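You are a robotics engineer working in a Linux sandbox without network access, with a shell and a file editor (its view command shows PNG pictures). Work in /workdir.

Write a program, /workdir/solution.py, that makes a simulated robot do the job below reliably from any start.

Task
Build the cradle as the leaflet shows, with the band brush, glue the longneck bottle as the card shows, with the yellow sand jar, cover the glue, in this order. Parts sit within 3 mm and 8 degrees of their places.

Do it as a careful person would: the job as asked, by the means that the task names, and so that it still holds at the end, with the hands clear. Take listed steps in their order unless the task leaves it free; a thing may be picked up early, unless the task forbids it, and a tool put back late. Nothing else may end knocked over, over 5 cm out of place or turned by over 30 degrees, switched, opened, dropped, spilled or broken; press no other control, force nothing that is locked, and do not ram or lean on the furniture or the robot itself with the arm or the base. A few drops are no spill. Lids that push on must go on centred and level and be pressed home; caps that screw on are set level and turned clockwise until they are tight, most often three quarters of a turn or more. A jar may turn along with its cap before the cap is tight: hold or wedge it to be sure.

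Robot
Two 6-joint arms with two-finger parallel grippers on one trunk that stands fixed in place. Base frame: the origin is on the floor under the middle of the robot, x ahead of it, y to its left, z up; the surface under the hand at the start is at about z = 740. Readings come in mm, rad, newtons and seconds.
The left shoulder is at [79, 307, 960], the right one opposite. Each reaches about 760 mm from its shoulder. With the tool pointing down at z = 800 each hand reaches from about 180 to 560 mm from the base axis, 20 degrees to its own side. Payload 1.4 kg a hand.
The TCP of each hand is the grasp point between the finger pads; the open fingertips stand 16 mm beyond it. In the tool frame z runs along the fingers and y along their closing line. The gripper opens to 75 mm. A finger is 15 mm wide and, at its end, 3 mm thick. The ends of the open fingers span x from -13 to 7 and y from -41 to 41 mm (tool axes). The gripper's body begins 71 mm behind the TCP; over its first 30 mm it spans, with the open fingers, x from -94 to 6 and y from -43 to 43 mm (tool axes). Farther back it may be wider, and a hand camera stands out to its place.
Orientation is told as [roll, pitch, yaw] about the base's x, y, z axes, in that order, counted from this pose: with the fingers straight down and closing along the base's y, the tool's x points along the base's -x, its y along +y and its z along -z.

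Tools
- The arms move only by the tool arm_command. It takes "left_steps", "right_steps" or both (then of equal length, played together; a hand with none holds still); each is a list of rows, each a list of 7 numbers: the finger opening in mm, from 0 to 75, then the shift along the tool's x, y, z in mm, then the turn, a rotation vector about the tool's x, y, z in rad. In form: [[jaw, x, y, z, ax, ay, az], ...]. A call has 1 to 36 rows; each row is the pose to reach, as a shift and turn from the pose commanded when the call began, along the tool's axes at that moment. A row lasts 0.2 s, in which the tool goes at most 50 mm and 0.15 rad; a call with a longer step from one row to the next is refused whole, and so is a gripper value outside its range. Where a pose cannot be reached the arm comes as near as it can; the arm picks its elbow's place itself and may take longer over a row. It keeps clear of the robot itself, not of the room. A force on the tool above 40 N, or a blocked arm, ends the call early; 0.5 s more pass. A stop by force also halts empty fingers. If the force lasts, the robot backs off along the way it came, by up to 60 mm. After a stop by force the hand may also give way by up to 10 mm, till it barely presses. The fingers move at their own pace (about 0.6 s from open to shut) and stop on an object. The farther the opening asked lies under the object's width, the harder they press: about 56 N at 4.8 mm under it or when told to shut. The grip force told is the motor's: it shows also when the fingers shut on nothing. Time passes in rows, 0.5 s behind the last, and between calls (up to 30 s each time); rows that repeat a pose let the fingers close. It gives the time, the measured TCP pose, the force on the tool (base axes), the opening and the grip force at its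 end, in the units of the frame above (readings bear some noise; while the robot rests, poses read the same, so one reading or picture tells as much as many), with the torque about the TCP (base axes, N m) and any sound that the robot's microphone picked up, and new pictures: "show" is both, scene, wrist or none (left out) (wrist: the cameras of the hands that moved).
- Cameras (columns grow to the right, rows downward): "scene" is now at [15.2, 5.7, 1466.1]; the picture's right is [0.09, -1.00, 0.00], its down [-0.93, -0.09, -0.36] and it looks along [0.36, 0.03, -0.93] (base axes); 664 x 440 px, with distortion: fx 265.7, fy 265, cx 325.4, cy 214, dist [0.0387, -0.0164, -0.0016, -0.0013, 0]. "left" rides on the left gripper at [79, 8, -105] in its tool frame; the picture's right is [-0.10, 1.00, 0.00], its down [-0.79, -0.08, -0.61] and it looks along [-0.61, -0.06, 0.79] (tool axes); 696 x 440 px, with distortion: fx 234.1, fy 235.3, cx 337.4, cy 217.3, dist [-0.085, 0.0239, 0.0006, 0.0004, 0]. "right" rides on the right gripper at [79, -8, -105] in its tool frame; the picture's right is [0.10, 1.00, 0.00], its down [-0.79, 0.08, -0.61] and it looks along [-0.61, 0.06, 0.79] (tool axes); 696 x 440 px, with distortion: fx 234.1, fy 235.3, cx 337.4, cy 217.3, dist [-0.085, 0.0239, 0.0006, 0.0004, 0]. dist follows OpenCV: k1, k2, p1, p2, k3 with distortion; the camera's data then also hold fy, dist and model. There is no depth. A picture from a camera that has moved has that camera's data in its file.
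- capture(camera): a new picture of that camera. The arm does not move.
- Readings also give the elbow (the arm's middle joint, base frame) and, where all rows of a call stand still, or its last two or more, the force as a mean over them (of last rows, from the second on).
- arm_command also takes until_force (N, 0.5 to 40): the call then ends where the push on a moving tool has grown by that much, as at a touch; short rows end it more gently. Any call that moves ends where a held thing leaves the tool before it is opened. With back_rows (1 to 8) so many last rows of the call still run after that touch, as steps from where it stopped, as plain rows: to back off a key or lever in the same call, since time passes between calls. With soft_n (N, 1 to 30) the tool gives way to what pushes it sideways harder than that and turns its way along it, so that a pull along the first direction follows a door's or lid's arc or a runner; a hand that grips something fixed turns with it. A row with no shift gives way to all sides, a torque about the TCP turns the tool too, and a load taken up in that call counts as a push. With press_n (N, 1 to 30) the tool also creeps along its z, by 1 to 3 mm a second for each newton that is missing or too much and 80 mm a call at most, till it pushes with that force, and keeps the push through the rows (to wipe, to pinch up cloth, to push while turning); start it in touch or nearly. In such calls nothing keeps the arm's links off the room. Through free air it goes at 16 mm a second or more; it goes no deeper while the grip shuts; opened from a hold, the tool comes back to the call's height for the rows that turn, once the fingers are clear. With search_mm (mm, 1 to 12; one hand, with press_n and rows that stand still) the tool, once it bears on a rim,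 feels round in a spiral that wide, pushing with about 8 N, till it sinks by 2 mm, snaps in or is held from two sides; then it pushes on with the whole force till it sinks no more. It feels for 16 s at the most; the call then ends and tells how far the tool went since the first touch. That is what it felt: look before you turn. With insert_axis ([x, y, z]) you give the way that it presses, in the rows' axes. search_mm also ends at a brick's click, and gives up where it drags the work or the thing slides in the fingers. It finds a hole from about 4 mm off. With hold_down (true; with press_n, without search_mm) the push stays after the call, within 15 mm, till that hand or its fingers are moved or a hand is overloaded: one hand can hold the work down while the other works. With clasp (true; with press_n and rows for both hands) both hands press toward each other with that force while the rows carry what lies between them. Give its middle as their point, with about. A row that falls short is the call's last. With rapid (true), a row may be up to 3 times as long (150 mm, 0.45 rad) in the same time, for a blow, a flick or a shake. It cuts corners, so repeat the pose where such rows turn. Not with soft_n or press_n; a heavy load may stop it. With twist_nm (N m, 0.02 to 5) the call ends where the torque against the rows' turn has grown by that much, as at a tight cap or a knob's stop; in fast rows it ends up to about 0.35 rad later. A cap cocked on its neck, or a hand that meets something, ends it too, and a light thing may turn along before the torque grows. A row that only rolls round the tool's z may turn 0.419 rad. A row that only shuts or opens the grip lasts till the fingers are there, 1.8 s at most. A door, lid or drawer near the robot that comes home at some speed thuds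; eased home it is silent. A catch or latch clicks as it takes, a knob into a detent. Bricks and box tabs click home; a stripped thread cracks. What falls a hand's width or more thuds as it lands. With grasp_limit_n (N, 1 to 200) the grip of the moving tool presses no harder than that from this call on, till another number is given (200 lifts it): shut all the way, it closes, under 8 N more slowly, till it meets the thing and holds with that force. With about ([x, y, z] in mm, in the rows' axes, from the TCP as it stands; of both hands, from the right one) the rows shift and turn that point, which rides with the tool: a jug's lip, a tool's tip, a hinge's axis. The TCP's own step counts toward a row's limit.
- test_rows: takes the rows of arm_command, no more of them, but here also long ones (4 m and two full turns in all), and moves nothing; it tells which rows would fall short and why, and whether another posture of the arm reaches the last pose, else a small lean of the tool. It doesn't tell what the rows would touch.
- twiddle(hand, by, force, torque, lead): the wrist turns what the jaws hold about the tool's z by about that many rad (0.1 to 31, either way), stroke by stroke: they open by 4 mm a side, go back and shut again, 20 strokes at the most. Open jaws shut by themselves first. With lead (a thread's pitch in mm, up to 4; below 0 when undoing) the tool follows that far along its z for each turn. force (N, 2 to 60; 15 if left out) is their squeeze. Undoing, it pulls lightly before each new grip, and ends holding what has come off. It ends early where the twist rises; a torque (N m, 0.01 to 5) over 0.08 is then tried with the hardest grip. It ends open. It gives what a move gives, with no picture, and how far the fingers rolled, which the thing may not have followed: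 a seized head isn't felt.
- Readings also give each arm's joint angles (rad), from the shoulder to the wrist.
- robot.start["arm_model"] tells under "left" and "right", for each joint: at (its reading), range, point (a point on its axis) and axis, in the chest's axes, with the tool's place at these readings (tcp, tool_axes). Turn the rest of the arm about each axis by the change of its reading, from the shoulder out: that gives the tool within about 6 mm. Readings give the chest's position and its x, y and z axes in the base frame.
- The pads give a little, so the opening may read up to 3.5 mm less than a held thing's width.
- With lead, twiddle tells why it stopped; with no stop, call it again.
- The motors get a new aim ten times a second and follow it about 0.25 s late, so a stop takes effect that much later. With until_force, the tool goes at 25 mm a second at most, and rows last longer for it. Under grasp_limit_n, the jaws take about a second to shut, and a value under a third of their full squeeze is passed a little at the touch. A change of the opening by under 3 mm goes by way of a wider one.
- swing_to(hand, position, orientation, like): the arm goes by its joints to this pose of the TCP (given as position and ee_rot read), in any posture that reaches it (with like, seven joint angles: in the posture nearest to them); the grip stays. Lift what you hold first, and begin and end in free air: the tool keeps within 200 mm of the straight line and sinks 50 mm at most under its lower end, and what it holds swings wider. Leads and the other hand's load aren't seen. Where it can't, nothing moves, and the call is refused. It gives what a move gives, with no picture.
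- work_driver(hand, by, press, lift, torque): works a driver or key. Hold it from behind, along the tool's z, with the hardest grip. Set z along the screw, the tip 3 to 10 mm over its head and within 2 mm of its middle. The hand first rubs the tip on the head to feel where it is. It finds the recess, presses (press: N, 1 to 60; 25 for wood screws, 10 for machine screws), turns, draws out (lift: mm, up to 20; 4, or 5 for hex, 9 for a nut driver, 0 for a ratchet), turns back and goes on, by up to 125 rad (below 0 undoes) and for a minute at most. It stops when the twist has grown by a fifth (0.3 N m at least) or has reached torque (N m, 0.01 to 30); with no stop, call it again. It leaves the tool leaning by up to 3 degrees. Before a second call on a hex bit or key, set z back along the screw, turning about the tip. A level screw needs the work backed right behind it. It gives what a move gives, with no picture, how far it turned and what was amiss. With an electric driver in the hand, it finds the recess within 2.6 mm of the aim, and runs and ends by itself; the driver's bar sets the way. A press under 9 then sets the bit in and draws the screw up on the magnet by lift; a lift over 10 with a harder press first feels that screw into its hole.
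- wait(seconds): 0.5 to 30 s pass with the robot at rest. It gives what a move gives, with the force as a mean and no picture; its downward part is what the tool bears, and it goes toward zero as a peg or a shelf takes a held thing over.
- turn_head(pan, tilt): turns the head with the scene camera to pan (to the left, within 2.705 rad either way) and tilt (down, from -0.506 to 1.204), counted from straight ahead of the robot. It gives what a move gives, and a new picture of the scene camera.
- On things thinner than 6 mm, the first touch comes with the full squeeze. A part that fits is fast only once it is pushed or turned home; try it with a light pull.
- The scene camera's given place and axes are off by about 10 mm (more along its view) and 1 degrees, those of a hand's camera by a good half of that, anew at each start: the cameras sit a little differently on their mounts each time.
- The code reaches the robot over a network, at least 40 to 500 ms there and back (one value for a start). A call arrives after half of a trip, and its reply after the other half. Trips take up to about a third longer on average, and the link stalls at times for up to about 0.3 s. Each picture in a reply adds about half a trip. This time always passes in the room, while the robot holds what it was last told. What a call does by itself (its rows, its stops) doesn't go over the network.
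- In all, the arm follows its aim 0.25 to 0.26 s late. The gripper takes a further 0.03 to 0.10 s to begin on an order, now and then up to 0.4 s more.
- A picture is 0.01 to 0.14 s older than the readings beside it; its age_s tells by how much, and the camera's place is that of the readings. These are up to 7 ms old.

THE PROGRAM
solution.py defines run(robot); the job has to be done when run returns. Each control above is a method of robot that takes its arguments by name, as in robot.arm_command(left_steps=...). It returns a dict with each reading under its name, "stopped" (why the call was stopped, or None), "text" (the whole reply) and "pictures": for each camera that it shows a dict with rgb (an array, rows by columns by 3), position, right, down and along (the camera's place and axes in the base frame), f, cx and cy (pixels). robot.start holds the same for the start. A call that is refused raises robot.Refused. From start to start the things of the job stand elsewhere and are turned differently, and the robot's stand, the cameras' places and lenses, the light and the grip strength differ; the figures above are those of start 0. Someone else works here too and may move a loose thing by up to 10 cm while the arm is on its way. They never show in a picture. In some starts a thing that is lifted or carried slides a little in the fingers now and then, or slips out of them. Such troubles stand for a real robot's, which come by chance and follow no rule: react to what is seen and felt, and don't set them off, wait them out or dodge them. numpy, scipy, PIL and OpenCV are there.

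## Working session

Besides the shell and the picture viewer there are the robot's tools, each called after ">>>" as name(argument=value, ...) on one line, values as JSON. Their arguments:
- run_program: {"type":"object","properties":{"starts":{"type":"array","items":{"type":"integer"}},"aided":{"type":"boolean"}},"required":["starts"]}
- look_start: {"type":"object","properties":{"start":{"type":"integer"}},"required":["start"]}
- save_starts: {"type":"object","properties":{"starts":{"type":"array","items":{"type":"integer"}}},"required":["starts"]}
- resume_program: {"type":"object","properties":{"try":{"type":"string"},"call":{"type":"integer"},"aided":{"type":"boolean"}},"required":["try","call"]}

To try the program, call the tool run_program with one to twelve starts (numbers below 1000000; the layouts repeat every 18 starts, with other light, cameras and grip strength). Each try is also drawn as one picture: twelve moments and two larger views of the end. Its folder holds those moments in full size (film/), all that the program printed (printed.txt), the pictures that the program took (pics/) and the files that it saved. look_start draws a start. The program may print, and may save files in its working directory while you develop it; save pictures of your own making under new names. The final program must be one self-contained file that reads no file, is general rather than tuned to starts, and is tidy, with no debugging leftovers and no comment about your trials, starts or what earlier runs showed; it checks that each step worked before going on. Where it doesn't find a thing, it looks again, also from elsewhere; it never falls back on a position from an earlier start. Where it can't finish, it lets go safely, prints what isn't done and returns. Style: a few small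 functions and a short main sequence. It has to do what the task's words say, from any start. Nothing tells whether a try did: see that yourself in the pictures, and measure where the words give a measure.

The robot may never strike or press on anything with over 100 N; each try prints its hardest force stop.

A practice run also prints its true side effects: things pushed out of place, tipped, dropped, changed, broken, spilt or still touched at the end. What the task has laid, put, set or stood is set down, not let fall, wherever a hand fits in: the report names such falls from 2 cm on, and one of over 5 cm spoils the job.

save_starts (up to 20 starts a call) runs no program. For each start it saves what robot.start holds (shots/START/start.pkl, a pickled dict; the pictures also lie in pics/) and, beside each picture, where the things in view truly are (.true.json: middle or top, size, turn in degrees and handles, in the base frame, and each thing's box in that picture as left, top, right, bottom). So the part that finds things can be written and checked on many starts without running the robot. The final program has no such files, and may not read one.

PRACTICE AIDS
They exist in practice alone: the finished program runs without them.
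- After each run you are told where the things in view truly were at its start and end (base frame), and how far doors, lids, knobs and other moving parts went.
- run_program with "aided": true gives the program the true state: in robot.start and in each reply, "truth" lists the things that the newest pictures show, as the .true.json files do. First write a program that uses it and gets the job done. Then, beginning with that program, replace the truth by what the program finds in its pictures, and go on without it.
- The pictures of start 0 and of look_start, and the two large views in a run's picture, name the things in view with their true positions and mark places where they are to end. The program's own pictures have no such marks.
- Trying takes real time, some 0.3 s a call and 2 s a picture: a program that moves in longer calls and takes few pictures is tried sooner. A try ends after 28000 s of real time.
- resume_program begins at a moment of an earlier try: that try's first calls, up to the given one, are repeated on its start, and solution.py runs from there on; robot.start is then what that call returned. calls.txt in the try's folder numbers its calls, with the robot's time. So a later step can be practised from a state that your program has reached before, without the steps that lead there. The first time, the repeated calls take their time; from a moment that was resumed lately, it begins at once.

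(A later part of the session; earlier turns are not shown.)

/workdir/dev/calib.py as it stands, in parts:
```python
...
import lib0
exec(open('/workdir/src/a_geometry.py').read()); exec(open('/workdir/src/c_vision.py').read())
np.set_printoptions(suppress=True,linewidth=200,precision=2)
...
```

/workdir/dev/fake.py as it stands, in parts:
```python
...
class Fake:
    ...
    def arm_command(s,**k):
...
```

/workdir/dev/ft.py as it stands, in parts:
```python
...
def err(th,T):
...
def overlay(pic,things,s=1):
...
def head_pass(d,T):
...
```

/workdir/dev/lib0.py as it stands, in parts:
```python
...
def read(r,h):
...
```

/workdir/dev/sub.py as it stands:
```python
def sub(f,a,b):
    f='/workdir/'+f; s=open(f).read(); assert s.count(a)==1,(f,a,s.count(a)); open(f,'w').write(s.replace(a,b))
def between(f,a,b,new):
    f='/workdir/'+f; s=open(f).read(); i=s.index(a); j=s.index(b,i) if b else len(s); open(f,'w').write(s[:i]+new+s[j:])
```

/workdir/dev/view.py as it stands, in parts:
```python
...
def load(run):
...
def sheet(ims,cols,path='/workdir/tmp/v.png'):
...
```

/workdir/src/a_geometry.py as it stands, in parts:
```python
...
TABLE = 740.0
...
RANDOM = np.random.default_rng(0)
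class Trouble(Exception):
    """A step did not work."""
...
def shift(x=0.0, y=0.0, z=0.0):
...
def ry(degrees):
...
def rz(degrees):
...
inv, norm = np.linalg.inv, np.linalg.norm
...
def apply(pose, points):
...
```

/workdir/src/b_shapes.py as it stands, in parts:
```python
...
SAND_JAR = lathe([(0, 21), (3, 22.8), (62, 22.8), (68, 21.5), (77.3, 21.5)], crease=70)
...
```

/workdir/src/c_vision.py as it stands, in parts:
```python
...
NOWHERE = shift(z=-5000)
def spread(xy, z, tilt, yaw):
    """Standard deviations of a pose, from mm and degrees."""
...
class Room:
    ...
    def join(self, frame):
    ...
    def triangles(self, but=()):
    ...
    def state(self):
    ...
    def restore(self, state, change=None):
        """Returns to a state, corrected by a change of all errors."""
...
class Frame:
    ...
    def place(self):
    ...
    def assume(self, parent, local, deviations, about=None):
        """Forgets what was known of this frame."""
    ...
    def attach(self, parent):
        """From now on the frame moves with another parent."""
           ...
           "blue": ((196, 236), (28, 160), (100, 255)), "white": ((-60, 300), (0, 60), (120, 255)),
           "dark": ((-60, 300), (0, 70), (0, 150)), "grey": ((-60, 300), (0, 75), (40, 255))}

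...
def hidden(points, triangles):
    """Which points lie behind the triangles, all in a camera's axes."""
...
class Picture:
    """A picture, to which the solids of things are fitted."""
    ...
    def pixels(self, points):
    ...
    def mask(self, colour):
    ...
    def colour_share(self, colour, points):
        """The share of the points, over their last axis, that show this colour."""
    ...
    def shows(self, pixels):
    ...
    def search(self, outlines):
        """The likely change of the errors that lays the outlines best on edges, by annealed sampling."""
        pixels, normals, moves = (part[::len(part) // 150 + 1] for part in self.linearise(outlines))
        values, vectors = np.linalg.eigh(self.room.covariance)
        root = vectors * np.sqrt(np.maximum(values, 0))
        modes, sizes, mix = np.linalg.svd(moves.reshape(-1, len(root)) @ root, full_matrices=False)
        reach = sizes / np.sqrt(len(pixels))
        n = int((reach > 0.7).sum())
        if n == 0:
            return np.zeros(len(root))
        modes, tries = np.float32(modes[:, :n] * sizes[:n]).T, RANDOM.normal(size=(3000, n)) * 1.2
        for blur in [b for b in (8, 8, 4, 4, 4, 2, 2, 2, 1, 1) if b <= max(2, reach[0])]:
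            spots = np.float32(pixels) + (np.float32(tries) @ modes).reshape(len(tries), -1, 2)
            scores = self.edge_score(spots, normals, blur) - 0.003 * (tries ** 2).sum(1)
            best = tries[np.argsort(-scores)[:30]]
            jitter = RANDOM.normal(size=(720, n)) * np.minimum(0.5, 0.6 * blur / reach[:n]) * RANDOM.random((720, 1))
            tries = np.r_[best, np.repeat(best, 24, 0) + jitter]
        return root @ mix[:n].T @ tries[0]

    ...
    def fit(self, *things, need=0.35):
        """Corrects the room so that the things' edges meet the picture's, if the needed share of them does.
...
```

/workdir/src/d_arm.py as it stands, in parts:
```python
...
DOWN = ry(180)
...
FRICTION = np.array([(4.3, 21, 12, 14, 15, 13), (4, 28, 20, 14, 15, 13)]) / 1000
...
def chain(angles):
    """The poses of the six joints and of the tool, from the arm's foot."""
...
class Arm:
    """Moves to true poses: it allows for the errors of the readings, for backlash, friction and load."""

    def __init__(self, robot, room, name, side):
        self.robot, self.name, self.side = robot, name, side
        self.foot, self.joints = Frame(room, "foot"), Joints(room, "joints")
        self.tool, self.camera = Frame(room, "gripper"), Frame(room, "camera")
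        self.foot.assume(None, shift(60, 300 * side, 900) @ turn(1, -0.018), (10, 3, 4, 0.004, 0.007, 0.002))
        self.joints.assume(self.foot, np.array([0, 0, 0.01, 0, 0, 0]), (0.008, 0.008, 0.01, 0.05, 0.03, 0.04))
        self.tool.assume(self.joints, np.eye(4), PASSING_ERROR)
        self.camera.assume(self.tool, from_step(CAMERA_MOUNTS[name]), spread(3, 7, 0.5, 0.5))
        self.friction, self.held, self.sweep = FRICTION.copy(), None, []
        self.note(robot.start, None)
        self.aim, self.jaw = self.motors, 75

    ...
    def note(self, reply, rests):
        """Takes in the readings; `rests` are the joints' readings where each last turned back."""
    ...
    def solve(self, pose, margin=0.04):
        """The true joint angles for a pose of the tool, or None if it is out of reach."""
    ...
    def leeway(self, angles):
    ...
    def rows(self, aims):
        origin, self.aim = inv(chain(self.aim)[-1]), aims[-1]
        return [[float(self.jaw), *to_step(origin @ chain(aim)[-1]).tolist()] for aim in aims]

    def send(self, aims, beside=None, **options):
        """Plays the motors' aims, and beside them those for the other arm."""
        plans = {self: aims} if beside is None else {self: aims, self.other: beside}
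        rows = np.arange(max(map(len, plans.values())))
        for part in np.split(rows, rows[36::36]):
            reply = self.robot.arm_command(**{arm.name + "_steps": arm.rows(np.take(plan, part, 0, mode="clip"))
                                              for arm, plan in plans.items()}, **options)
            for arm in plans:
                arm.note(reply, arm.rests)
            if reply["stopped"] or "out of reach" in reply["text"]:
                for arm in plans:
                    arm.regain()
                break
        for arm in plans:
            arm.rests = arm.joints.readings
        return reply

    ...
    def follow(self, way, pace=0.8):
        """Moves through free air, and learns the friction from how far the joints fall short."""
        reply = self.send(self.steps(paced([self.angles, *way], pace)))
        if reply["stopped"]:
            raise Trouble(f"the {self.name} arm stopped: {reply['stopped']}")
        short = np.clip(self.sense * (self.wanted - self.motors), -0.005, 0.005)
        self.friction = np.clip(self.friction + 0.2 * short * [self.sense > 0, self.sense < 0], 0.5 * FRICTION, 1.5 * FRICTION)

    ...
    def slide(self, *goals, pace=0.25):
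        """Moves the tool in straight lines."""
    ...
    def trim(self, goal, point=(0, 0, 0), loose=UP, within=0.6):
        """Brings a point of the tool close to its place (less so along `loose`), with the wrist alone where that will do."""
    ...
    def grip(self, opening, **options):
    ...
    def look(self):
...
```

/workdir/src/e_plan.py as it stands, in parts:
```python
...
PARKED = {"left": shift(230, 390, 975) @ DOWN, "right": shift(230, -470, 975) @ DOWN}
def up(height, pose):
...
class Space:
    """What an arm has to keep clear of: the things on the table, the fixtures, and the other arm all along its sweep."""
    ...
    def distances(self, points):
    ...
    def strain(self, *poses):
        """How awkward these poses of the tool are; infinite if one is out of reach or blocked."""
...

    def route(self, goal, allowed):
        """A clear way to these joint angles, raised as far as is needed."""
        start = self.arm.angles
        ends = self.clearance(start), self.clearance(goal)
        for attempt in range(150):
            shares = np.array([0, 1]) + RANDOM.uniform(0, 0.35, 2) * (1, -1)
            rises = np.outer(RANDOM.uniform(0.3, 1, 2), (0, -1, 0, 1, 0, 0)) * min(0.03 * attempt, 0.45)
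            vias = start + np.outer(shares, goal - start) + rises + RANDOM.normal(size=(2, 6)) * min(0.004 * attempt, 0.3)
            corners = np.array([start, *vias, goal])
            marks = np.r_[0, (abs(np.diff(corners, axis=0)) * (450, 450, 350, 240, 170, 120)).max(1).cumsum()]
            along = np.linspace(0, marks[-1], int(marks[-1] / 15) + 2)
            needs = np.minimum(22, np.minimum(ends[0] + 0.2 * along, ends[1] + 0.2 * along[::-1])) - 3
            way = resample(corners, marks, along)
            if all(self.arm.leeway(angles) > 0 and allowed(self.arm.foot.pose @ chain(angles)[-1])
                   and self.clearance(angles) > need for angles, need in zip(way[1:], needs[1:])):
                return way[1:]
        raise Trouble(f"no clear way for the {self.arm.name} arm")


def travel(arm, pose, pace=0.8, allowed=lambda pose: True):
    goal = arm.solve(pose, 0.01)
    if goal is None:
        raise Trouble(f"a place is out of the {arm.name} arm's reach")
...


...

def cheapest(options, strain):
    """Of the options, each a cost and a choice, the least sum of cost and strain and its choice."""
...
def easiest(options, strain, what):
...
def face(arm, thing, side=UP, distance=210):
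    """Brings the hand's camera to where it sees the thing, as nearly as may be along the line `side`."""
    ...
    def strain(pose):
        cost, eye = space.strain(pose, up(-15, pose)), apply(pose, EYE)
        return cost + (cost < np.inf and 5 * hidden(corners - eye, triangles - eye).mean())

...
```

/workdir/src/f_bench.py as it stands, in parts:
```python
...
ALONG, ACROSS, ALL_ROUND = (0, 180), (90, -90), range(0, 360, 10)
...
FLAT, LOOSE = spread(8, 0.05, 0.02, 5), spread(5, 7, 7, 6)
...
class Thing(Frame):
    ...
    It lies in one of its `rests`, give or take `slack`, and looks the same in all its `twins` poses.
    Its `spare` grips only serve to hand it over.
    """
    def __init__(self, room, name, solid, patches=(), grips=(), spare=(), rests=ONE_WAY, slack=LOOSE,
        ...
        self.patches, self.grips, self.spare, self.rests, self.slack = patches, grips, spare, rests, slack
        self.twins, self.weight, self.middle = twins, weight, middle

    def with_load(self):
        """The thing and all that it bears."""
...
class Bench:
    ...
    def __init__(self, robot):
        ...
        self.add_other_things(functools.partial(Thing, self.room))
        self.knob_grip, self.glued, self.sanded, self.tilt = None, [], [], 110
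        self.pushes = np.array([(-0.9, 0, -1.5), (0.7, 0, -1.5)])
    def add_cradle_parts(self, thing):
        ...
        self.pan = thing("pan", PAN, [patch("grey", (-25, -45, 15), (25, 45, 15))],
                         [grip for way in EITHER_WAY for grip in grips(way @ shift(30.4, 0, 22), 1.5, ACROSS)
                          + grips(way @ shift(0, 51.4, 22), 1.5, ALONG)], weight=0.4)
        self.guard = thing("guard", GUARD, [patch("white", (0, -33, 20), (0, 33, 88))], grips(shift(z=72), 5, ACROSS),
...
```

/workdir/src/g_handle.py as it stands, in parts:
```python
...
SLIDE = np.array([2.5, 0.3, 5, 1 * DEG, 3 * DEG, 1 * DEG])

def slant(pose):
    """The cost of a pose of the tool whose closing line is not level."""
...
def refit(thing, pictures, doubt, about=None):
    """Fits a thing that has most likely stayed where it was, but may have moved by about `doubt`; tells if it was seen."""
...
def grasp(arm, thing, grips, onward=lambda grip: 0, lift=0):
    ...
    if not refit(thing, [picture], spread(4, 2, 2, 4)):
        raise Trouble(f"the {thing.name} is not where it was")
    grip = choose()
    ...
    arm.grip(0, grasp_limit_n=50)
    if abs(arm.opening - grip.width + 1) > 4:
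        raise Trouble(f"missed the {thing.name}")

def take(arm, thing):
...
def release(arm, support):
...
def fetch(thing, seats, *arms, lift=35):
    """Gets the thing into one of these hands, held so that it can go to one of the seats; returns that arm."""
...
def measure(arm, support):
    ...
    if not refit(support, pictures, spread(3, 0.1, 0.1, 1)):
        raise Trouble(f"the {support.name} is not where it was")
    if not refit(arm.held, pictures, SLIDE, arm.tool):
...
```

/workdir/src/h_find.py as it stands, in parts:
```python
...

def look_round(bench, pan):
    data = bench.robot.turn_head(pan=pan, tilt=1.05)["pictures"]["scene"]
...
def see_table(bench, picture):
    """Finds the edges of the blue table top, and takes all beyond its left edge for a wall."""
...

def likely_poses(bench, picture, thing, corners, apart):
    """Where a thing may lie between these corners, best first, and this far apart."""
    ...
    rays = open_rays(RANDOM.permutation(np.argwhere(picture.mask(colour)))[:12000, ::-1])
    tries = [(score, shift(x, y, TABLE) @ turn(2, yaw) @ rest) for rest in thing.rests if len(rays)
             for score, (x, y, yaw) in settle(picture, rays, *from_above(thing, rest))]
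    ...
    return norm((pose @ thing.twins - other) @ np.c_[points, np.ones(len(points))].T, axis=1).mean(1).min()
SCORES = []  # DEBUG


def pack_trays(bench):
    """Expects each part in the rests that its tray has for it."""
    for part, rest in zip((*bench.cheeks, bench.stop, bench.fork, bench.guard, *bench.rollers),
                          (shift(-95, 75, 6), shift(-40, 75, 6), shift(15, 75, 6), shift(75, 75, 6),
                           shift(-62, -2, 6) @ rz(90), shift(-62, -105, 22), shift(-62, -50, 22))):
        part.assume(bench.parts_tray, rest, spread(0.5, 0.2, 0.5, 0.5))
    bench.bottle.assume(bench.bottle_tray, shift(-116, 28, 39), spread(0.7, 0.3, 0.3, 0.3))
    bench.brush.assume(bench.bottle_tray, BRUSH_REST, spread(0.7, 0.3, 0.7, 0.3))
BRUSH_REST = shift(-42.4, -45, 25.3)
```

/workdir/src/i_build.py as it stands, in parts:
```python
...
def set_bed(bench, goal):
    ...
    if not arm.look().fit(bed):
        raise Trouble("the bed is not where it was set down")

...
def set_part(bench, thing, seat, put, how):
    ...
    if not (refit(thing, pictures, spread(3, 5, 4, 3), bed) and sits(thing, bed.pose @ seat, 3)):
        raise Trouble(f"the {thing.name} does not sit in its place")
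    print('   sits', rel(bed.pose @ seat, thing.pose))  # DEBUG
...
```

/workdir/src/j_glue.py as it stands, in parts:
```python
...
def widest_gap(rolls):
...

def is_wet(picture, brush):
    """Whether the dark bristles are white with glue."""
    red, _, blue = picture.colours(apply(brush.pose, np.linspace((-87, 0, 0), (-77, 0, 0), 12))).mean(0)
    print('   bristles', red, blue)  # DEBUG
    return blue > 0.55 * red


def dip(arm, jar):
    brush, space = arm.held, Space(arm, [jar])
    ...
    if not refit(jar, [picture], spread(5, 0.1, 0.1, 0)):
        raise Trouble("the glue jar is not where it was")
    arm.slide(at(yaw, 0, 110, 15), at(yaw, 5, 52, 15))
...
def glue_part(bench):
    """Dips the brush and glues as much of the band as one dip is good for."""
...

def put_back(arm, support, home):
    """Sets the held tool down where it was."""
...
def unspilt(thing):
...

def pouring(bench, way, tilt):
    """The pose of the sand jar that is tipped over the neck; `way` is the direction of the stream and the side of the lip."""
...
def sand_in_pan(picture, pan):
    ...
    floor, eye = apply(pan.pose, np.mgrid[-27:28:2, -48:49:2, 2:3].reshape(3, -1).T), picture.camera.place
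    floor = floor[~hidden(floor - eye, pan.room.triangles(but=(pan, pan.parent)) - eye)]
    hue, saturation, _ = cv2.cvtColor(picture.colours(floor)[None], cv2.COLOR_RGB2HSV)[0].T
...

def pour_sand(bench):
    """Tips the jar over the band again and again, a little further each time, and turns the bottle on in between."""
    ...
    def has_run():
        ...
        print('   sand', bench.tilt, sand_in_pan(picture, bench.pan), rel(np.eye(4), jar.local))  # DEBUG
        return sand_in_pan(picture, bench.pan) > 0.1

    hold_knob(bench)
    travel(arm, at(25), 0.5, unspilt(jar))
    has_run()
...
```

```bash
cd /workdir && cp -r src tmp/src_bak1 && python3 - <<'E'
exec(open('dev/sub.py').read())
# ---- arm
sub('src/d_arm.py','self.friction, self.held, self.sweep = FRICTION.copy(), None, []','self.friction, self.held, self.haven, self.sweep = FRICTION.copy(), None, None, []')
sub('src/d_arm.py','''    """Moves to true poses: it allows for the errors of the readings, for backlash, friction and load."""''',
'''    """Moves to true poses: it allows for the errors of the readings, for backlash, friction and load.

    Its `haven` is the pose in free air from which its present work began, its `sweep` the postures kept free for it.
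    """''')
sub('src/d_arm.py','''        origin, self.aim = inv(chain(self.aim)[-1]), aims[-1]
''','''        origin = inv(chain(self.aim)[-1])
''')
between('src/d_arm.py','''            reply = self.robot.arm_command(**{arm.name''','''            if reply["stopped"] or "out of reach"''','''            parts = {arm: np.take(plan, part, 0, mode="clip") for arm, plan in plans.items()}
            reply = self.robot.arm_command(**{arm.name + "_steps": arm.rows(parts[arm]) for arm in plans}, **options)
            for arm in plans:
                arm.aim = parts[arm][-1]
                arm.note(reply, arm.rests)
''')
sub('src/d_arm.py','''        if reply["stopped"]:
            raise Trouble(f"the {self.name} arm stopped: {reply['stopped']}")
''','''        if reply["stopped"] or abs(self.wanted - self.motors).max() > 0.1:
            raise Trouble(reply["stopped"] or f"the {self.name} arm fell short")
''')
sub('src/c_vision.py','''"dark": ((-60, 300), (0, 70), (0, 150)), "grey": ((-60, 300), (0, 75), (40, 255))}''','''"dark": ((-60, 300), (0, 70), (0, 150)), "grey": ((-60, 300), (0, 75), (40, 255)),
           "pale": ((-60, 300), (0, 115), (60, 255))}''')
# ---- plan
sub('src/e_plan.py','''    def route(self, goal, allowed):''','''    def route(self, goal):''')
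sub('src/e_plan.py','''            if all(self.arm.leeway(angles) > 0 and allowed(self.arm.foot.pose @ chain(angles)[-1])
''','''            if all(self.arm.leeway(angles) > 0 and not spills(self.arm, self.arm.foot.pose @ chain(angles)[-1])
''')
between('src/e_plan.py','def travel(','def cheapest','''def spills(arm, pose):
    return bool(arm.held) and arm.held.solid is SAND_JAR and (pose @ arm.held.local)[2, 2] < 0.4


def travel(arm, pose, pace=0.8):
    goal, arm.haven = arm.solve(pose, 0.01), None
    if goal is None:
        raise Trouble(f"a place is out of the {arm.name} arm's reach")
    if abs(goal - arm.angles).max() > 0.01:
        arm.follow(Space(arm).route(goal), pace)
    arm.haven = pose


def park(*arms):
    for arm in arms:
        if norm(arm.tool.place - PARKED[arm.name][:3, 3]) > 25:
            travel(arm, PARKED[arm.name])


''')
sub('src/e_plan.py','''        return cost + (cost < np.inf and 5 * hidden(corners - eye, triangles - eye).mean())''','''        return cost + (cost < np.inf and 5 * hidden(corners - eye, triangles - eye).mean() + 99 * spills(arm, pose))''')
# ---- bench
sub('src/f_bench.py','''        self.twins, self.weight, self.middle = twins, weight, middle
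''','''        self.twins, self.weight, self.middle, self.lost = twins, weight, middle, False
''')
sub('src/f_bench.py','''    Its `spare` grips only serve to hand it over.''','''    Its `spare` grips only serve to hand it over.  While it is `lost`, its place is a mere guess.''')
sub('src/f_bench.py','22), 1.5, ACROSS)','22), 3, ACROSS)')
sub('src/f_bench.py','22), 1.5, ALONG)','22), 3, ALONG)')
sub('src/f_bench.py','self.knob_grip, self.glued, self.sanded, self.tilt = None, [], [], 110','self.knob_grip, self.jar_home, self.glued, self.sanded, self.tilt = None, None, [], [], 110')
# ---- handle
sub('src/g_handle.py','''def slant(pose):''','''def lose(thing):
    """Notes that the thing has to be looked for, and returns the trouble to raise."""
    thing.lost = True
    return Trouble(f"the {thing.name} is not where it should be")


def slant(pose):''')
s=open('src/g_handle.py').read().replace('raise Trouble(f"the {thing.name} is not where it was")','raise lose(thing)').replace('raise Trouble(f"the {support.name} is not where it was")','raise lose(support)'); open('src/g_handle.py','w').write(s)
sub('src/g_handle.py','''    if abs(arm.opening - grip.width + 1) > 4:
        raise Trouble(f"missed the {thing.name}")''','''    if arm.opening < 1 or abs(arm.opening - grip.width + 1) > 4:
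        raise lose(thing)''')
between('src/j_glue.py','def put_back(','def pouring(','''def glue_band(bench):
    """Glues the band all round, and lays the brush back on its rests."""
    arm, brush, tray = bench.right, bench.brush, bench.bottle_tray
    rests = BRUSH_REST @ brush.twins
    if brush.parent not in (tray, arm.tool):
        put_down(fetch(brush, tray.pose @ rests, arm), tray, rests)
    while widest_gap(bench.glued) > 21:
        if len(bench.glued) > 80:
            raise Trouble("the bottle does not turn")
        glue_part(bench)
    if arm.held:
        put_down(arm, tray, rests)


''')
open('src/g_handle.py','a').write('''

def put_down(arm, support, seats):
    """Sets the held thing down in the handiest of these seats."""
    thing = arm.held

    def at(seat, height):
        return up(height, support.pose @ seat @ inv(thing.local))

    space = Space(arm, [thing], arm.opening + 10)
    seat = easiest([(slant(at(seat, 0)), seat) for seat in seats],
                   lambda seat: space.strain(at(seat, 3), at(seat, 40)), f"put the {thing.name} down")
    travel(arm, at(seat, 40))
    picture = arm.look()
    picture.fit(support)
    refit(thing, [picture], SLIDE, arm.tool)
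    arm.slide(at(seat, 10))
    arm.trim(at(seat, 10))
    arm.slide(at(seat, -1), pace=0.06)
    release(arm, support)


def room_at(bench, space, thing, pose):
    """How far a thing in this pose is from the table's edges and from what else is in the space."""
    points = apply(pose, thing.solid.points)
    return min(space.distances(points).min(), ((points[:, None, :2] - bench.table_corners) * [[1], [-1]]).min())


def put_aside(bench, arm):
    """Sets the held thing down on a free spot of the table."""
    thing, space = arm.held, Space(arm, [bench.fixtures])
    poses = [shift(x, y, TABLE) @ rz(yaw) @ rest for x in range(240, 521, 40) for y in range(-480, 481, 40)
             for yaw in (0, 90) for rest in thing.rests]
    poses.sort(key=lambda pose: norm(pose[:2, 3] - (380, 200 * arm.side)) - 6 * min(room_at(bench, space, thing, pose), 50))
    put_down(arm, bench.fixtures, [pose @ twin for pose in poses[:12] for twin in thing.twins])
    thing.lost = True
''')
between('src/j_glue.py','def is_wet(','def dip(','''def is_wet(picture, brush):
    """Whether the dark bristles are pale with glue."""
    share = picture.colour_share("pale", apply(brush.pose, np.linspace((-87, 0, 0), (-77, 0, 0), 12)))
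    print('   bristles', share)  # DEBUG
    return share > 0.4


''')
sub('src/j_glue.py','raise Trouble("the glue jar is not where it was")','raise lose(jar)')
between('src/j_glue.py','    floor = floor[~hidden','def pour_sand','''    return picture.colour_share("yellow", floor[~hidden(floor - eye, pan.room.triangles(but=(pan, pan.parent)) - eye)])


''')
sub('src/j_glue.py','bench.pan) > 0.1','bench.pan) > 0.17')
sub('src/j_glue.py','travel(arm, at(25), 0.5, unspilt(jar))','travel(arm, at(25), 0.5)')
sub('src/i_build.py','raise Trouble("the bed is not where it was set down")','raise lose(bed)')
sub('src/i_build.py','raise Trouble(f"the {thing.name} does not sit in its place")','raise lose(thing)')
# ---- finder
sub('src/h_find.py','def likely_poses(bench, picture, thing, corners, apart):','def likely_poses(bench, picture, thing, corners, apart, height=0):')
sub('src/h_find.py','''for rest in thing.rests if len(rays)''','''for rest in up(height, thing.rests) if len(rays)''')
between('src/h_find.py','SCORES = []',None,'''SCORES = []  # DEBUG


def agreement(picture, thing):
    """Fits a thing and its load to the picture, and tells how well edges and colours then agree (0 to 1)."""
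    parts = thing.with_load()
    share = picture.fit(*parts)
    colours = [picture.colour_share(colour, apply(part.pose, spots)) for part in parts for colour, spots in part.patches]
    print('   agreement', thing.name, round(share, 2), np.round(colours, 1), thing.place.round())  # DEBUG
    return share * (0.3 + 0.7 * np.mean(colours))


def spot(bench, picture, thing):
    """Finds a thing in a close picture, where it is thought to be or near there; tells if it did."""
    thing.attach(None)
    start = best = bench.room.state()
    most, guess, near = SURE, thing.pose, thing.place[:2] + [[-150], [150]]
    for height in [0] if thing.slack is FLAT else [2, 18, 40]:
        for pose in [guess] * (height < 9) + likely_poses(bench, picture, thing, near, 10, height):
            thing.assume(None, pose, thing.slack)
            score = agreement(picture, thing) - height / 500
            if score > most:
                most, best = score, bench.room.state()
            bench.room.restore(start)
        if most > 0.6:
            break
    bench.room.restore(best)
    print('   spot', thing.name, round(most, 2), thing.place.round(), truth_error(thing))  # DEBUG
    return most > SURE


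def look_closely(bench, thing):
    arm = min(bench.arms, key=lambda arm: norm(thing.place - arm.foot.place) + 300 * bool(arm.held))
    park(arm.other)
    face(arm, thing, distance=260)
    return spot(bench, arm.look(), thing)


def overviews(bench):
    """Pictures of the whole table: from the head, then from the hands."""
    for pan in (0, 0.6, -0.6):
        park(*bench.arms)
        yield look_round(bench, pan)
    for (x, y, lean), arm in itertools.product(((250, 400, 0), (290, 130, 0), (430, 300, 15)), bench.arms):
        park(arm.other)
        travel(arm, shift(x, y * arm.side, 975) @ ry(-lean) @ DOWN)
        yield arm.look()


def find(bench, thing):
    """Looks for a lost thing where it was and then all over the table, until a close look shows it."""
    guesses = (pose for picture in overviews(bench) for pose in likely_poses(bench, picture, thing, bench.table_corners, 60)[:2])
    searched = [NOWHERE[:3, 3]]
    for pose in itertools.chain([thing.pose], guesses):
        if norm(pose[:3, 3] - searched, axis=1).min() > 40:
            searched.append(pose[:3, 3])
            thing.assume(None, pose, thing.slack)
            if look_closely(bench, thing):
                thing.lost = False
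                return
    raise Trouble(f"the {thing.name} is not to be found")


def pack_trays(bench):
    """Expects each part in the rests that its tray has for it."""
    for part, rest in zip((*bench.cheeks, bench.stop, bench.fork, bench.guard, *bench.rollers),
                          (shift(-95, 75, 6), shift(-40, 75, 6), shift(15, 75, 6), shift(75, 75, 6),
                           shift(-62, -2, 6) @ rz(90), shift(-62, -105, 22), shift(-62, -50, 22))):
        part.assume(bench.parts_tray, rest, spread(0.5, 0.2, 0.5, 0.5))
    bench.bottle.assume(bench.bottle_tray, shift(-116, 28, 39), spread(0.7, 0.3, 0.3, 0.3))
    bench.brush.assume(bench.bottle_tray, BRUSH_REST, spread(0.7, 0.3, 0.7, 0.3))


def survey(bench):
    """Finds all things roughly from the head, and then each of them closely."""
    park(*bench.arms)
    for arm in bench.arms:
        arm.look().fit(arm.tool)
    picture = look_round(bench, 0)
    see_table(bench, picture)
    pack_trays(bench)
    things = bench.parts_tray, bench.bed, bench.bottle_tray, bench.glue_jar, bench.sand_jar, bench.crank, bench.pan
    for thing in (bench.leaflet, bench.card, *things):
        thing.assume(None, [*likely_poses(bench, picture, thing, bench.table_corners, 30), NOWHERE][0], 2 * FLAT)
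    for thing in things:
        find(bench, thing)


def glance(bench):
    """Checks from the head that the tall things still stand where they were."""
    park(*bench.arms)
    picture = look_round(bench, 0)
    picture.fit(*bench.bed.with_load(), bench.parts_tray, bench.bottle_tray)
    for thing in (bench.leaflet, bench.card):
        refit(thing, [picture], 3 * FLAT)
    for jar in (bench.glue_jar, bench.sand_jar):
        if not jar.parent and picture.colour_share(jar.patches[0][0], apply(jar.pose, jar.patches[0][1])) < 0.3:
            find(bench, jar)
''')
sub('src/h_find.py','def look_round','''SURE = 0.35
BRUSH_REST = shift(-42.4, -45, 25.3)


def look_round''')
E
cat > dev/ft2.py <<'E'
exec(open('/workdir/dev/ft.py').read().split("if __name__")[0])
def truth_error(th): return err(th,T)
import io,contextlib
ims=[]
for f in sorted(glob.glob('/workdir/runs/029_*/views.pkl'))[int(sys.argv[1]):int(sys.argv[2])]:
    V=pickle.load(open(f,'rb')); T=V[1][3]; b,p,things=head_pass(V[1][1],T)
    for th in things[2:]:
        n,d,cam,_=min(V[4:],key=lambda v:norm(v[2][:3,3]-th.place))
        b.head.assume(None,cam,spread(8,8,2,2)); q=Picture(b.head,d)
        with contextlib.redirect_stdout(io.StringIO()) as o: spot(b,q,th)
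        L=o.getvalue().strip().split('\n'); print('  ',n,int(norm(cam[:3,3]-th.place)),L[-1].strip(),[' '.join(l.split(th.name)[1].split(']')[0].split())[:22] for l in L[:-1]][:7])
E
(python3 dev/ft2.py 0 3 > tmp/o1.txt 2>&1 & python3 dev/ft2.py 6 9 > tmp/o2.txt 2>&1; wait); cat tmp/o1.txt tmp/o2.txt | cut -c1-240
```

```text
[158, -501, 821, 713] | le [550,133,-9] 85/47 | ca [488,-293,2] 74 | be (10,0) 69/46 | pa (9,-1) 47/19 | bo (14,0) 53/40 | gl 9 61 | sa 3 65 | cr 11 49/23 | pa 17 65/63
   left 355 spot bed 0.85 [341. 107. 756.] (4, 0) ['0.84 [1.', '0.84 [1.', '0.84 [1.', '0.85 [1.', '0.83 [1.', '0.85 [1.']
   left 387 spot parts tray 0.63 [335. 404. 740.] (8, 0) ['0.8 [0.7 0. 0.8 1. 1. ', '0.78 [0.6 0. 0.8 1. 1.', '0.79 [0.7 0. 0.8 1. 1.', '0.79 [0.7 0. 0.8 1. 1.', '0.75 [0.7 0. 0.8 1. 1.', '0.77 [0.7 0. 0.8 1. 1.']
   right 395 spot bottle tray 0.65 [ 391. -198.  740.] (2, 1) ['0.71 [0.8 0.8 1.', '0.71 [0.8 0.8 1.', '0.71 [0.8 0.8 1.', '0.71 [0.8 0.8 1.', '0.7 [0.8 0.8 1.', '0.71 [0.8 0.8 1.']
   right 364 spot glue jar 0.47 [ 205. -255.  740.] 5 ['0.77 [0.4', '0.75 [0.4', '0.69 [0.4']
   left 353 spot sand jar 0.74 [205.  68. 740.] 6 ['0.79 [0.8', '0.77 [1.']
   right 411 spot crank 0.74 [ 397. -296.  757.] 8 ['0.71 [1. 1. 1.', '0.74 [1. 1. 1.', '0.0 [0.8 1. 1.', '0.42 [0.8 0.6 0.', '0.0 [1. 1. 1.']
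   left 369 spot pan 0.69 [283. 339. 741.] 16 ['0.58 [1.', '0.69 [1.', '0.67 [1.', '0.61 [1.']
[259, -554, 946, 675] | le [657,150,-7] 62/40 | ca [670,-313,-11] 82 | be (8,0) 81/51 | pa (7,0) 44/19 | bo (11,0) 49/34 | gl 10 51 | sa 10 53 | cr 13 48/32 | pa 9 78/62
   left 409 spot bed 0.73 [450.  59. 756.] (6, 0) ['0.85 [0.8', '0.84 [0.8', '0.84 [0.8', '0.84 [0.8', '0.84 [0.8', '0.83 [0.8']
   left 438 spot parts tray 0.67 [435. 374. 740.] (1, 0) ['0.77 [0.6 1. 0.9 1. 1.', '0.77 [0.6 1. 0.9 1. 1.', '0.77 [0.6 1. 0.9 1. 1.', '0.77 [0.6 1. 0.9 1. 1.', '0.76 [0.6 1. 0.9 1. 1.', '0.76 [0.6 1. 0.9 1. 1.']
   right 483 spot bottle tray 0.36 [ 521. -254.  740.] (5, 0) ['0.52 [0.9 0.2 0.6', '0.38 [1. 0.2 0.4', '0.4 [1. 0.1 0.4']
   right 406 spot glue jar 0.49 [ 306. -333.  740.] 13 ['0.67 [0.4', '0.64 [0.6', '0.61 [0.6']
   right 381 spot sand jar 0.73 [ 350. -190.  740.] 5 ['0.76 [1.', '0.88 [0.8']
   right 432 spot crank 0.67 [ 425. -451.  755.] 17 ['0.0 [1. 0. 0.', '0.75 [1. 0.8 0.8', '0.63 [1. 0.8 0.', '0.0 [1. 0.9 1.', '0.0 [1. 1. 0.', '0.0 [1. 1. 1.']
   left 413 spot pan 0.88 [375. 300. 741.] 7 ['0.88 [1.', '0.84 [1.', '0.77 [1.']
[185, -548, 857, 683] | le [604,84,-5] 88/53 | ca [649,-338,26] 80 | be (14,0) 67 | pa (14,0) 47/24 | bo (11,0) 56/30 | gl 7 64 | sa 13 46 | cr 21 23/20 | pa 16 74/56
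   left 372 spot bed 0.82 [392.  65. 756.] (10, 0) ['0.88 [0.9', '0.88 [0.9', '0.88 [0.9', '0.88 [0.9', '0.88 [0.9', '0.0 [1.']
   left 407 spot parts tray 0.67 [392. 374. 740.] (2, -1) ['0.75 [0.8 0.8 0.7 1. 1', '0.76 [0.8 0.8 0.7 1. 1', '0.77 [0.8 0.8 0.7 1. 1', '0.75 [0.8 0.8 0.7 1. 1', '0.76 [0.8 0.8 0.7 1. 1', '0.76 [0.8 0.8 0.7 1. 1']
   right 436 spot bottle tray 0.43 [ 474. -252.  740.] (9, 3) ['0.55 [0.9 0.2 0.8', '0.54 [0.8 0.2 0.8', '0.55 [0.8 0.2 0.8', '0.56 [0.8 0.2 0.8', '0.55 [0.8 0.2 0.8', '0.57 [0.9 0.2 0.8']
   right 384 spot glue jar 0.6 [ 310. -303.  740.] 7 ['0.6 [1.', '0.57 [1.']
   left 339 spot sand jar 0.84 [251. 142. 740.] 10 ['0.78 [1.', '0.84 [1.']
   right 353 spot crank 0.76 [ 308. -427.  753.] 7 ['0.43 [0.6 0. 0.', '0.77 [1. 1. 1.', '0.5 [1. 0.8 0.7', '0.0 [0.8 1. 0.9', '0.0 [1. 1. 0.', '0.0 [0.9 1. 0.']
   left 533 spot pan 0.93 [574. 353. 744.] 5 ['0.85 [1.', '0.79 [1.', '0.97 [1.', '0.94 [1.', '0.52 [0.2', '0.84 [1.']
Traceback (most recent call last):
  File "/workdir/dev/ft2.py", line 1, in <module>
    exec(open('/workdir/dev/ft.py').read().split("if __name__")[0])
    ~~~~^^^^^^^^^^^^^^^^^^^^^^^^^^^^^^^^^^^^^^^^^^^^^^^^^^^^^^^^^^^
  File "<string>", line 1, in <module>
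  File "<string>", line 2, in <module>
  File "/workdir/dev/view.py", line 3, in <module>
    if os.path.exists("/workdir/tmp/v.png"): os.remove("/workdir/tmp/v.png")
                                             ~~~~~~~~~^^^^^^^^^^^^^^^^^^^^^^
FileNotFoundError: [Errno 2] No such file or directory: '/workdir/tmp/v.png'
```

```bash
cd /workdir && cat > dev/ft2.py <<'E'
exec(open('/workdir/dev/ft.py').read().split("if __name__")[0])
def truth_error(th): return err(th,T)
import io,contextlib
out=[]
for f in sorted(glob.glob('/workdir/runs/029_*/views.pkl'))[int(sys.argv[1]):int(sys.argv[2])]:
    V=pickle.load(open(f,'rb')); T=V[1][3]
    with contextlib.redirect_stdout(io.StringIO()): b,p,things=head_pass(V[1][1],T)
    o2=[]
    def patches(q,n,th):
        tb=np.median(q.rgb[q.mask('blue')],0)
        for part in th.with_load():
            for c,s in part.patches:
                px=q.pixels(apply(part.pose,s)); px=px[q.shows(px)].round().astype(int); out.append((f[-13:-10],n,part.name,c,tb,cv2.blur(q.rgb,(3,3))[px[:,1],px[:,0]]))
    for th in things: patches(p,'head',th)
    for th in things[2:]:
        n,d,cam,_=min(V[4:],key=lambda v:norm(v[2][:3,3]-th.place))
        b.head.assume(None,cam,spread(8,8,2,2)); q=Picture(b.head,d)
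        with contextlib.redirect_stdout(io.StringIO()) as o: spot(b,q,th)
        L=o.getvalue().strip().split('\n'); o2.append(f"{th.name[:2]} {L[-1].split(th.name)[1].split()[0]} {err(th,T)}"); patches(q,n,th)
    print(f[-13:-10],*o2,sep=' | ')
pickle.dump(out,open(f'/workdir/tmp/patch{sys.argv[1]}.pkl','wb'))
E
(python3 dev/ft2.py 0 5 > tmp/o1.txt 2>&1 & sleep 1; python3 dev/ft2.py 5 9 > tmp/o2.txt 2>&1; wait); cat tmp/o1.txt tmp/o2.txt | cut -c1-240
python3 - <<'E'
import pickle,numpy as np,cv2,collections
O=pickle.load(open('tmp/patch0.pkl','rb'))+pickle.load(open('tmp/patch5.pkl','rb'))
print({(o[0],o[1][0]):o[4].astype(int).tolist() for o in O})
for key in sorted({(o[3],o[2]) for o in O}):
    row=[]
    for nrm in (0,1):
        H=[]
        for o in O:
            if (o[3],o[2])==key and len(o[5]):
                c=np.median(o[5],0)*((np.array([125,150,180])/o[4]) if nrm else 1); h=cv2.cvtColor(np.float32(c/255)[None,None],cv2.COLOR_RGB2HSV)[0,0]*(1,255,255); h[0]=(h[0]+60)%360-60; H.append(h)
        row.append(' '.join('/'.join(map(str,x)) for x in np.percentile(H,(0,12,88,100),axis=0).astype(int).T))
    print(key,*row,sep='   |  ')
E
```

```text
108 | be 0.85 (4, 0) | pa 0.63 (8, 0) | bo 0.65 (2, 1) | gl 0.47 5 | sa 0.74 6 | cr 0.74 8 | pa 0.69 16
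109 | be 0.73 (6, 0) | pa 0.67 (1, 0) | bo 0.36 (5, 0) | gl 0.49 13 | sa 0.73 5 | cr 0.67 17 | pa 0.88 7
110 | be 0.82 (10, 0) | pa 0.67 (2, -1) | bo 0.43 (9, 3) | gl 0.6 7 | sa 0.84 10 | cr 0.76 7 | pa 0.93 5
111 | be 0.63 (2, 0) | pa 0.62 (2, 1) | bo 0.59 (8, -1) | gl 0.42 10 | sa 0.67 25 | cr 0.78 16 | pa 0.97 16
112 | be 0.77 (8, -3) | pa 0.67 (7, 0) | bo 0.44 (19, -3) | gl 0.7 6 | sa 0.43 12 | cr 0.7 19 | pa 0.79 14
114 | be 0.89 (13, 2) | pa 0.69 (5, 1) | bo 0.52 (19, 4) | gl 0.48 10 | sa 0.65 9 | cr 0.7 11 | pa 0.79 15
115 | be 0.71 (17, -1) | pa 0.57 (6, -1) | bo 0.35 (31, 0) | gl 0.74 10 | sa 0.65 6 | cr 0.56 19 | pa 0.61 78
116 | be 0.7 (15, 1) | pa 0.51 (10, 1) | bo 0.52 (7, 5) | gl 0.68 10 | sa 0.46 7 | cr 0.81 11 | pa 0.89 7
117 | be 0.69 (22, 1) | pa 0.46 (15, 0) | bo 0.35 [573, -238, -90] | gl 0.66 18 | sa 0.65 15 | cr 0.52 23 | pa 0.72 40
{('108', 'h'): [148, 166, 178], ('108', 'l'): [152, 168, 181], ('108', 'r'): [146, 167, 186], ('109', 'h'): [143, 157, 170], ('109', 'l'): [134, 149, 165], ('109', 'r'): [158, 171, 189], ('110', 'h'): [131, 153, 173], ('110', 'l'): [149, 167, 187], ('110', 'r'): [134, 153, 169], ('111', 'h'): [129, 146, 166], ('111', 'l'): [105, 125, 145], ('111', 'r'): [136, 150, 166], ('112', 'h'): [135, 155, 169], ('112', 'r'): [144, 166, 184], ('112', 'l'): [131, 152, 167], ('114', 'h'): [129, 144, 159], ('114', 'l'): [145, 160, 175], ('114', 'r'): [149, 163, 174], ('115', 'h'): [157, 173, 195], ('115', 'l'): [182, 195, 219], ('115', 'r'): [184, 212, 243], ('116', 'h'): [147, 173, 198], ('116', 'r'): [159, 183, 208], ('116', 'l'): [167, 190, 214], ('117', 'h'): [153, 172, 197], ('117', 'l'): [166, 187, 213], ('117', 'r'): [173, 200, 232]}
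('brown', 'bed')   |  9/11/19/22 40/49/91/134 131/157/192/194   |  -19/-7/14/20 18/28/71/110 124/130/158/163
('brown', 'crank')   |  15/17/22/24 81/106/141/158 62/105/146/156   |  14/15/23/23 68/83/131/141 54/92/122/125
('dark', 'bottle tray')   |  -59/173/219/246 2/9/48/72 49/89/115/132   |  -32/201/215/217 18/38/62/93 43/84/108/116
('dark', 'parts tray')   |  -53/-19/213/261 3/6/59/63 80/100/121/138   |  -57/-30/234/285 8/20/41/49 78/90/116/132
('green', 'bottle')   |  -29/67/88/110 22/90/133/148 56/67/87/108   |  72/76/101/273 22/82/125/137 47/54/82/94
('green', 'card')   |  123/125/130/131 140/141/149/150 114/127/151/159   |  129/132/136/136 148/149/155/156 111/120/137/146
('grey', 'pan')   |  0/0/208/286 0/0/51/55 97/130/253/255   |  -7/15/221/230 5/8/34/45 97/115/213/259
('red', 'crank')   |  -2/0/4/6 26/146/182/195 155/184/230/239   |  -41/-1/2/5 18/139/170/184 148/154/183/201
('red', 'roller')   |  2/2/4/19 67/181/192/194 64/150/206/220   |  0/1/2/16 44/171/182/185 48/127/172/176
('teal', 'brush')   |  0/175/182/184 31/100/133/140 68/123/151/169   |  -29/185/188/190 22/117/145/154 46/117/145/158
('white', 'glue jar')   |  23/27/34/36 17/28/55/60 160/173/209/220   |  -29/17/201/218 1/2/20/35 125/139/177/199
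('white', 'guard')   |  17/19/27/30 21/42/88/90 102/133/176/197   |  10/15/22/235 21/24/56/61 94/121/156/161
('white', 'leaflet')   |  8/20/47/190 3/4/28/35 166/187/227/233   |  199/208/232/290 3/5/23/26 161/176/208/240
('wood', 'cheek')   |  -8/23/35/90 6/67/121/138 41/105/193/206   |  -1/22/37/279 8/31/103/115 48/102/154/176
('wood', 'crank')   |  22/24/35/36 68/81/121/143 137/141/231/250   |  22/25/37/39 49/65/99/123 95/112/187/198
('wood', 'end stop')   |  27/29/35/40 94/107/135/145 102/134/169/177   |  31/32/37/41 81/88/114/122 108/119/148/152
('wood', 'fork')   |  26/28/34/37 91/100/146/160 95/114/176/179   |  29/30/36/38 65/83/127/140 99/105/162/167
('yellow', 'sand jar')   |  32/37/43/45 67/100/202/238 111/115/164/196   |  36/41/46/47 44/77/192/234 98/107/130/135
```

```bash
cd /workdir && python3 - <<'E'
exec(open('dev/sub.py').read())
sub('src/c_vision.py','''        modes, tries = np.float32(modes[:, :n] * sizes[:n]).T, RANDOM.normal(size=(3000, n)) * 1.2
''','''        modes = np.float32(modes[:, :n] * sizes[:n]).T
        tries = RANDOM.normal(size=(3000, n)) * np.minimum(1.2, np.linspace(0, 4, 3000))[:, None]
''')
E
cat > dev/ft2.py <<'E'
exec(open('/workdir/dev/ft.py').read().split("if __name__")[0])
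def truth_error(th): return err(th,T)
import io,contextlib
ims=[]
for k in sys.argv[1:]:
    V=pickle.load(open(f'/workdir/runs/029_start{k}/views.pkl','rb')); T=V[1][3]
    with contextlib.redirect_stdout(io.StringIO()): b,p,things=head_pass(V[1][1],T)
    for (n,d,cam,_),L in ((V[5],(b.bed,b.parts_tray,b.pan)),(V[7],(b.bed,b.bottle_tray,b.glue_jar,b.sand_jar,b.crank))):
        b.head.assume(None,cam,spread(8,8,2,2)); q=Picture(b.head,d); o2=[]
        for th in L:
            with contextlib.redirect_stdout(io.StringIO()) as o: spot(b,q,th)
            l=o.getvalue().strip().split('\n'); o2.append(f"{th.name[:2]} {l[-1].split(th.name)[1].split()[0]} {err(th,T)}")
        print(k,*o2,sep=' | '); ims.append(overlay(q,L)[::-1,::-1][100:])
sheet(ims,2)
E
python3 dev/ft2.py 109 115 117
```

```text
109 | be 0.79 (22, 2) | pa 0.54 (25, 2) | pa 0.91 9
109 | be 0.78 (5, 0) | bo 0.4 (9, 0) | gl 0.6 10 | sa 0.68 5 | cr 0.67 11
115 | be 0.71 (16, -1) | pa 0.35 (17, 0) | pa 0.62 84
115 | be 0.57 (15, -3) | bo 0.35 (33, 0) | gl 0.68 21 | sa 0.62 13 | cr 0.53 15
117 | be 0.69 (15, -1) | pa 0.66 (22, -2) | pa 0.75 22
117 | be 0.55 (15, 1) | bo 0.35 [573, -237, -89] | gl 0.66 15 | sa 0.57 17 | cr 0.61 6
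```

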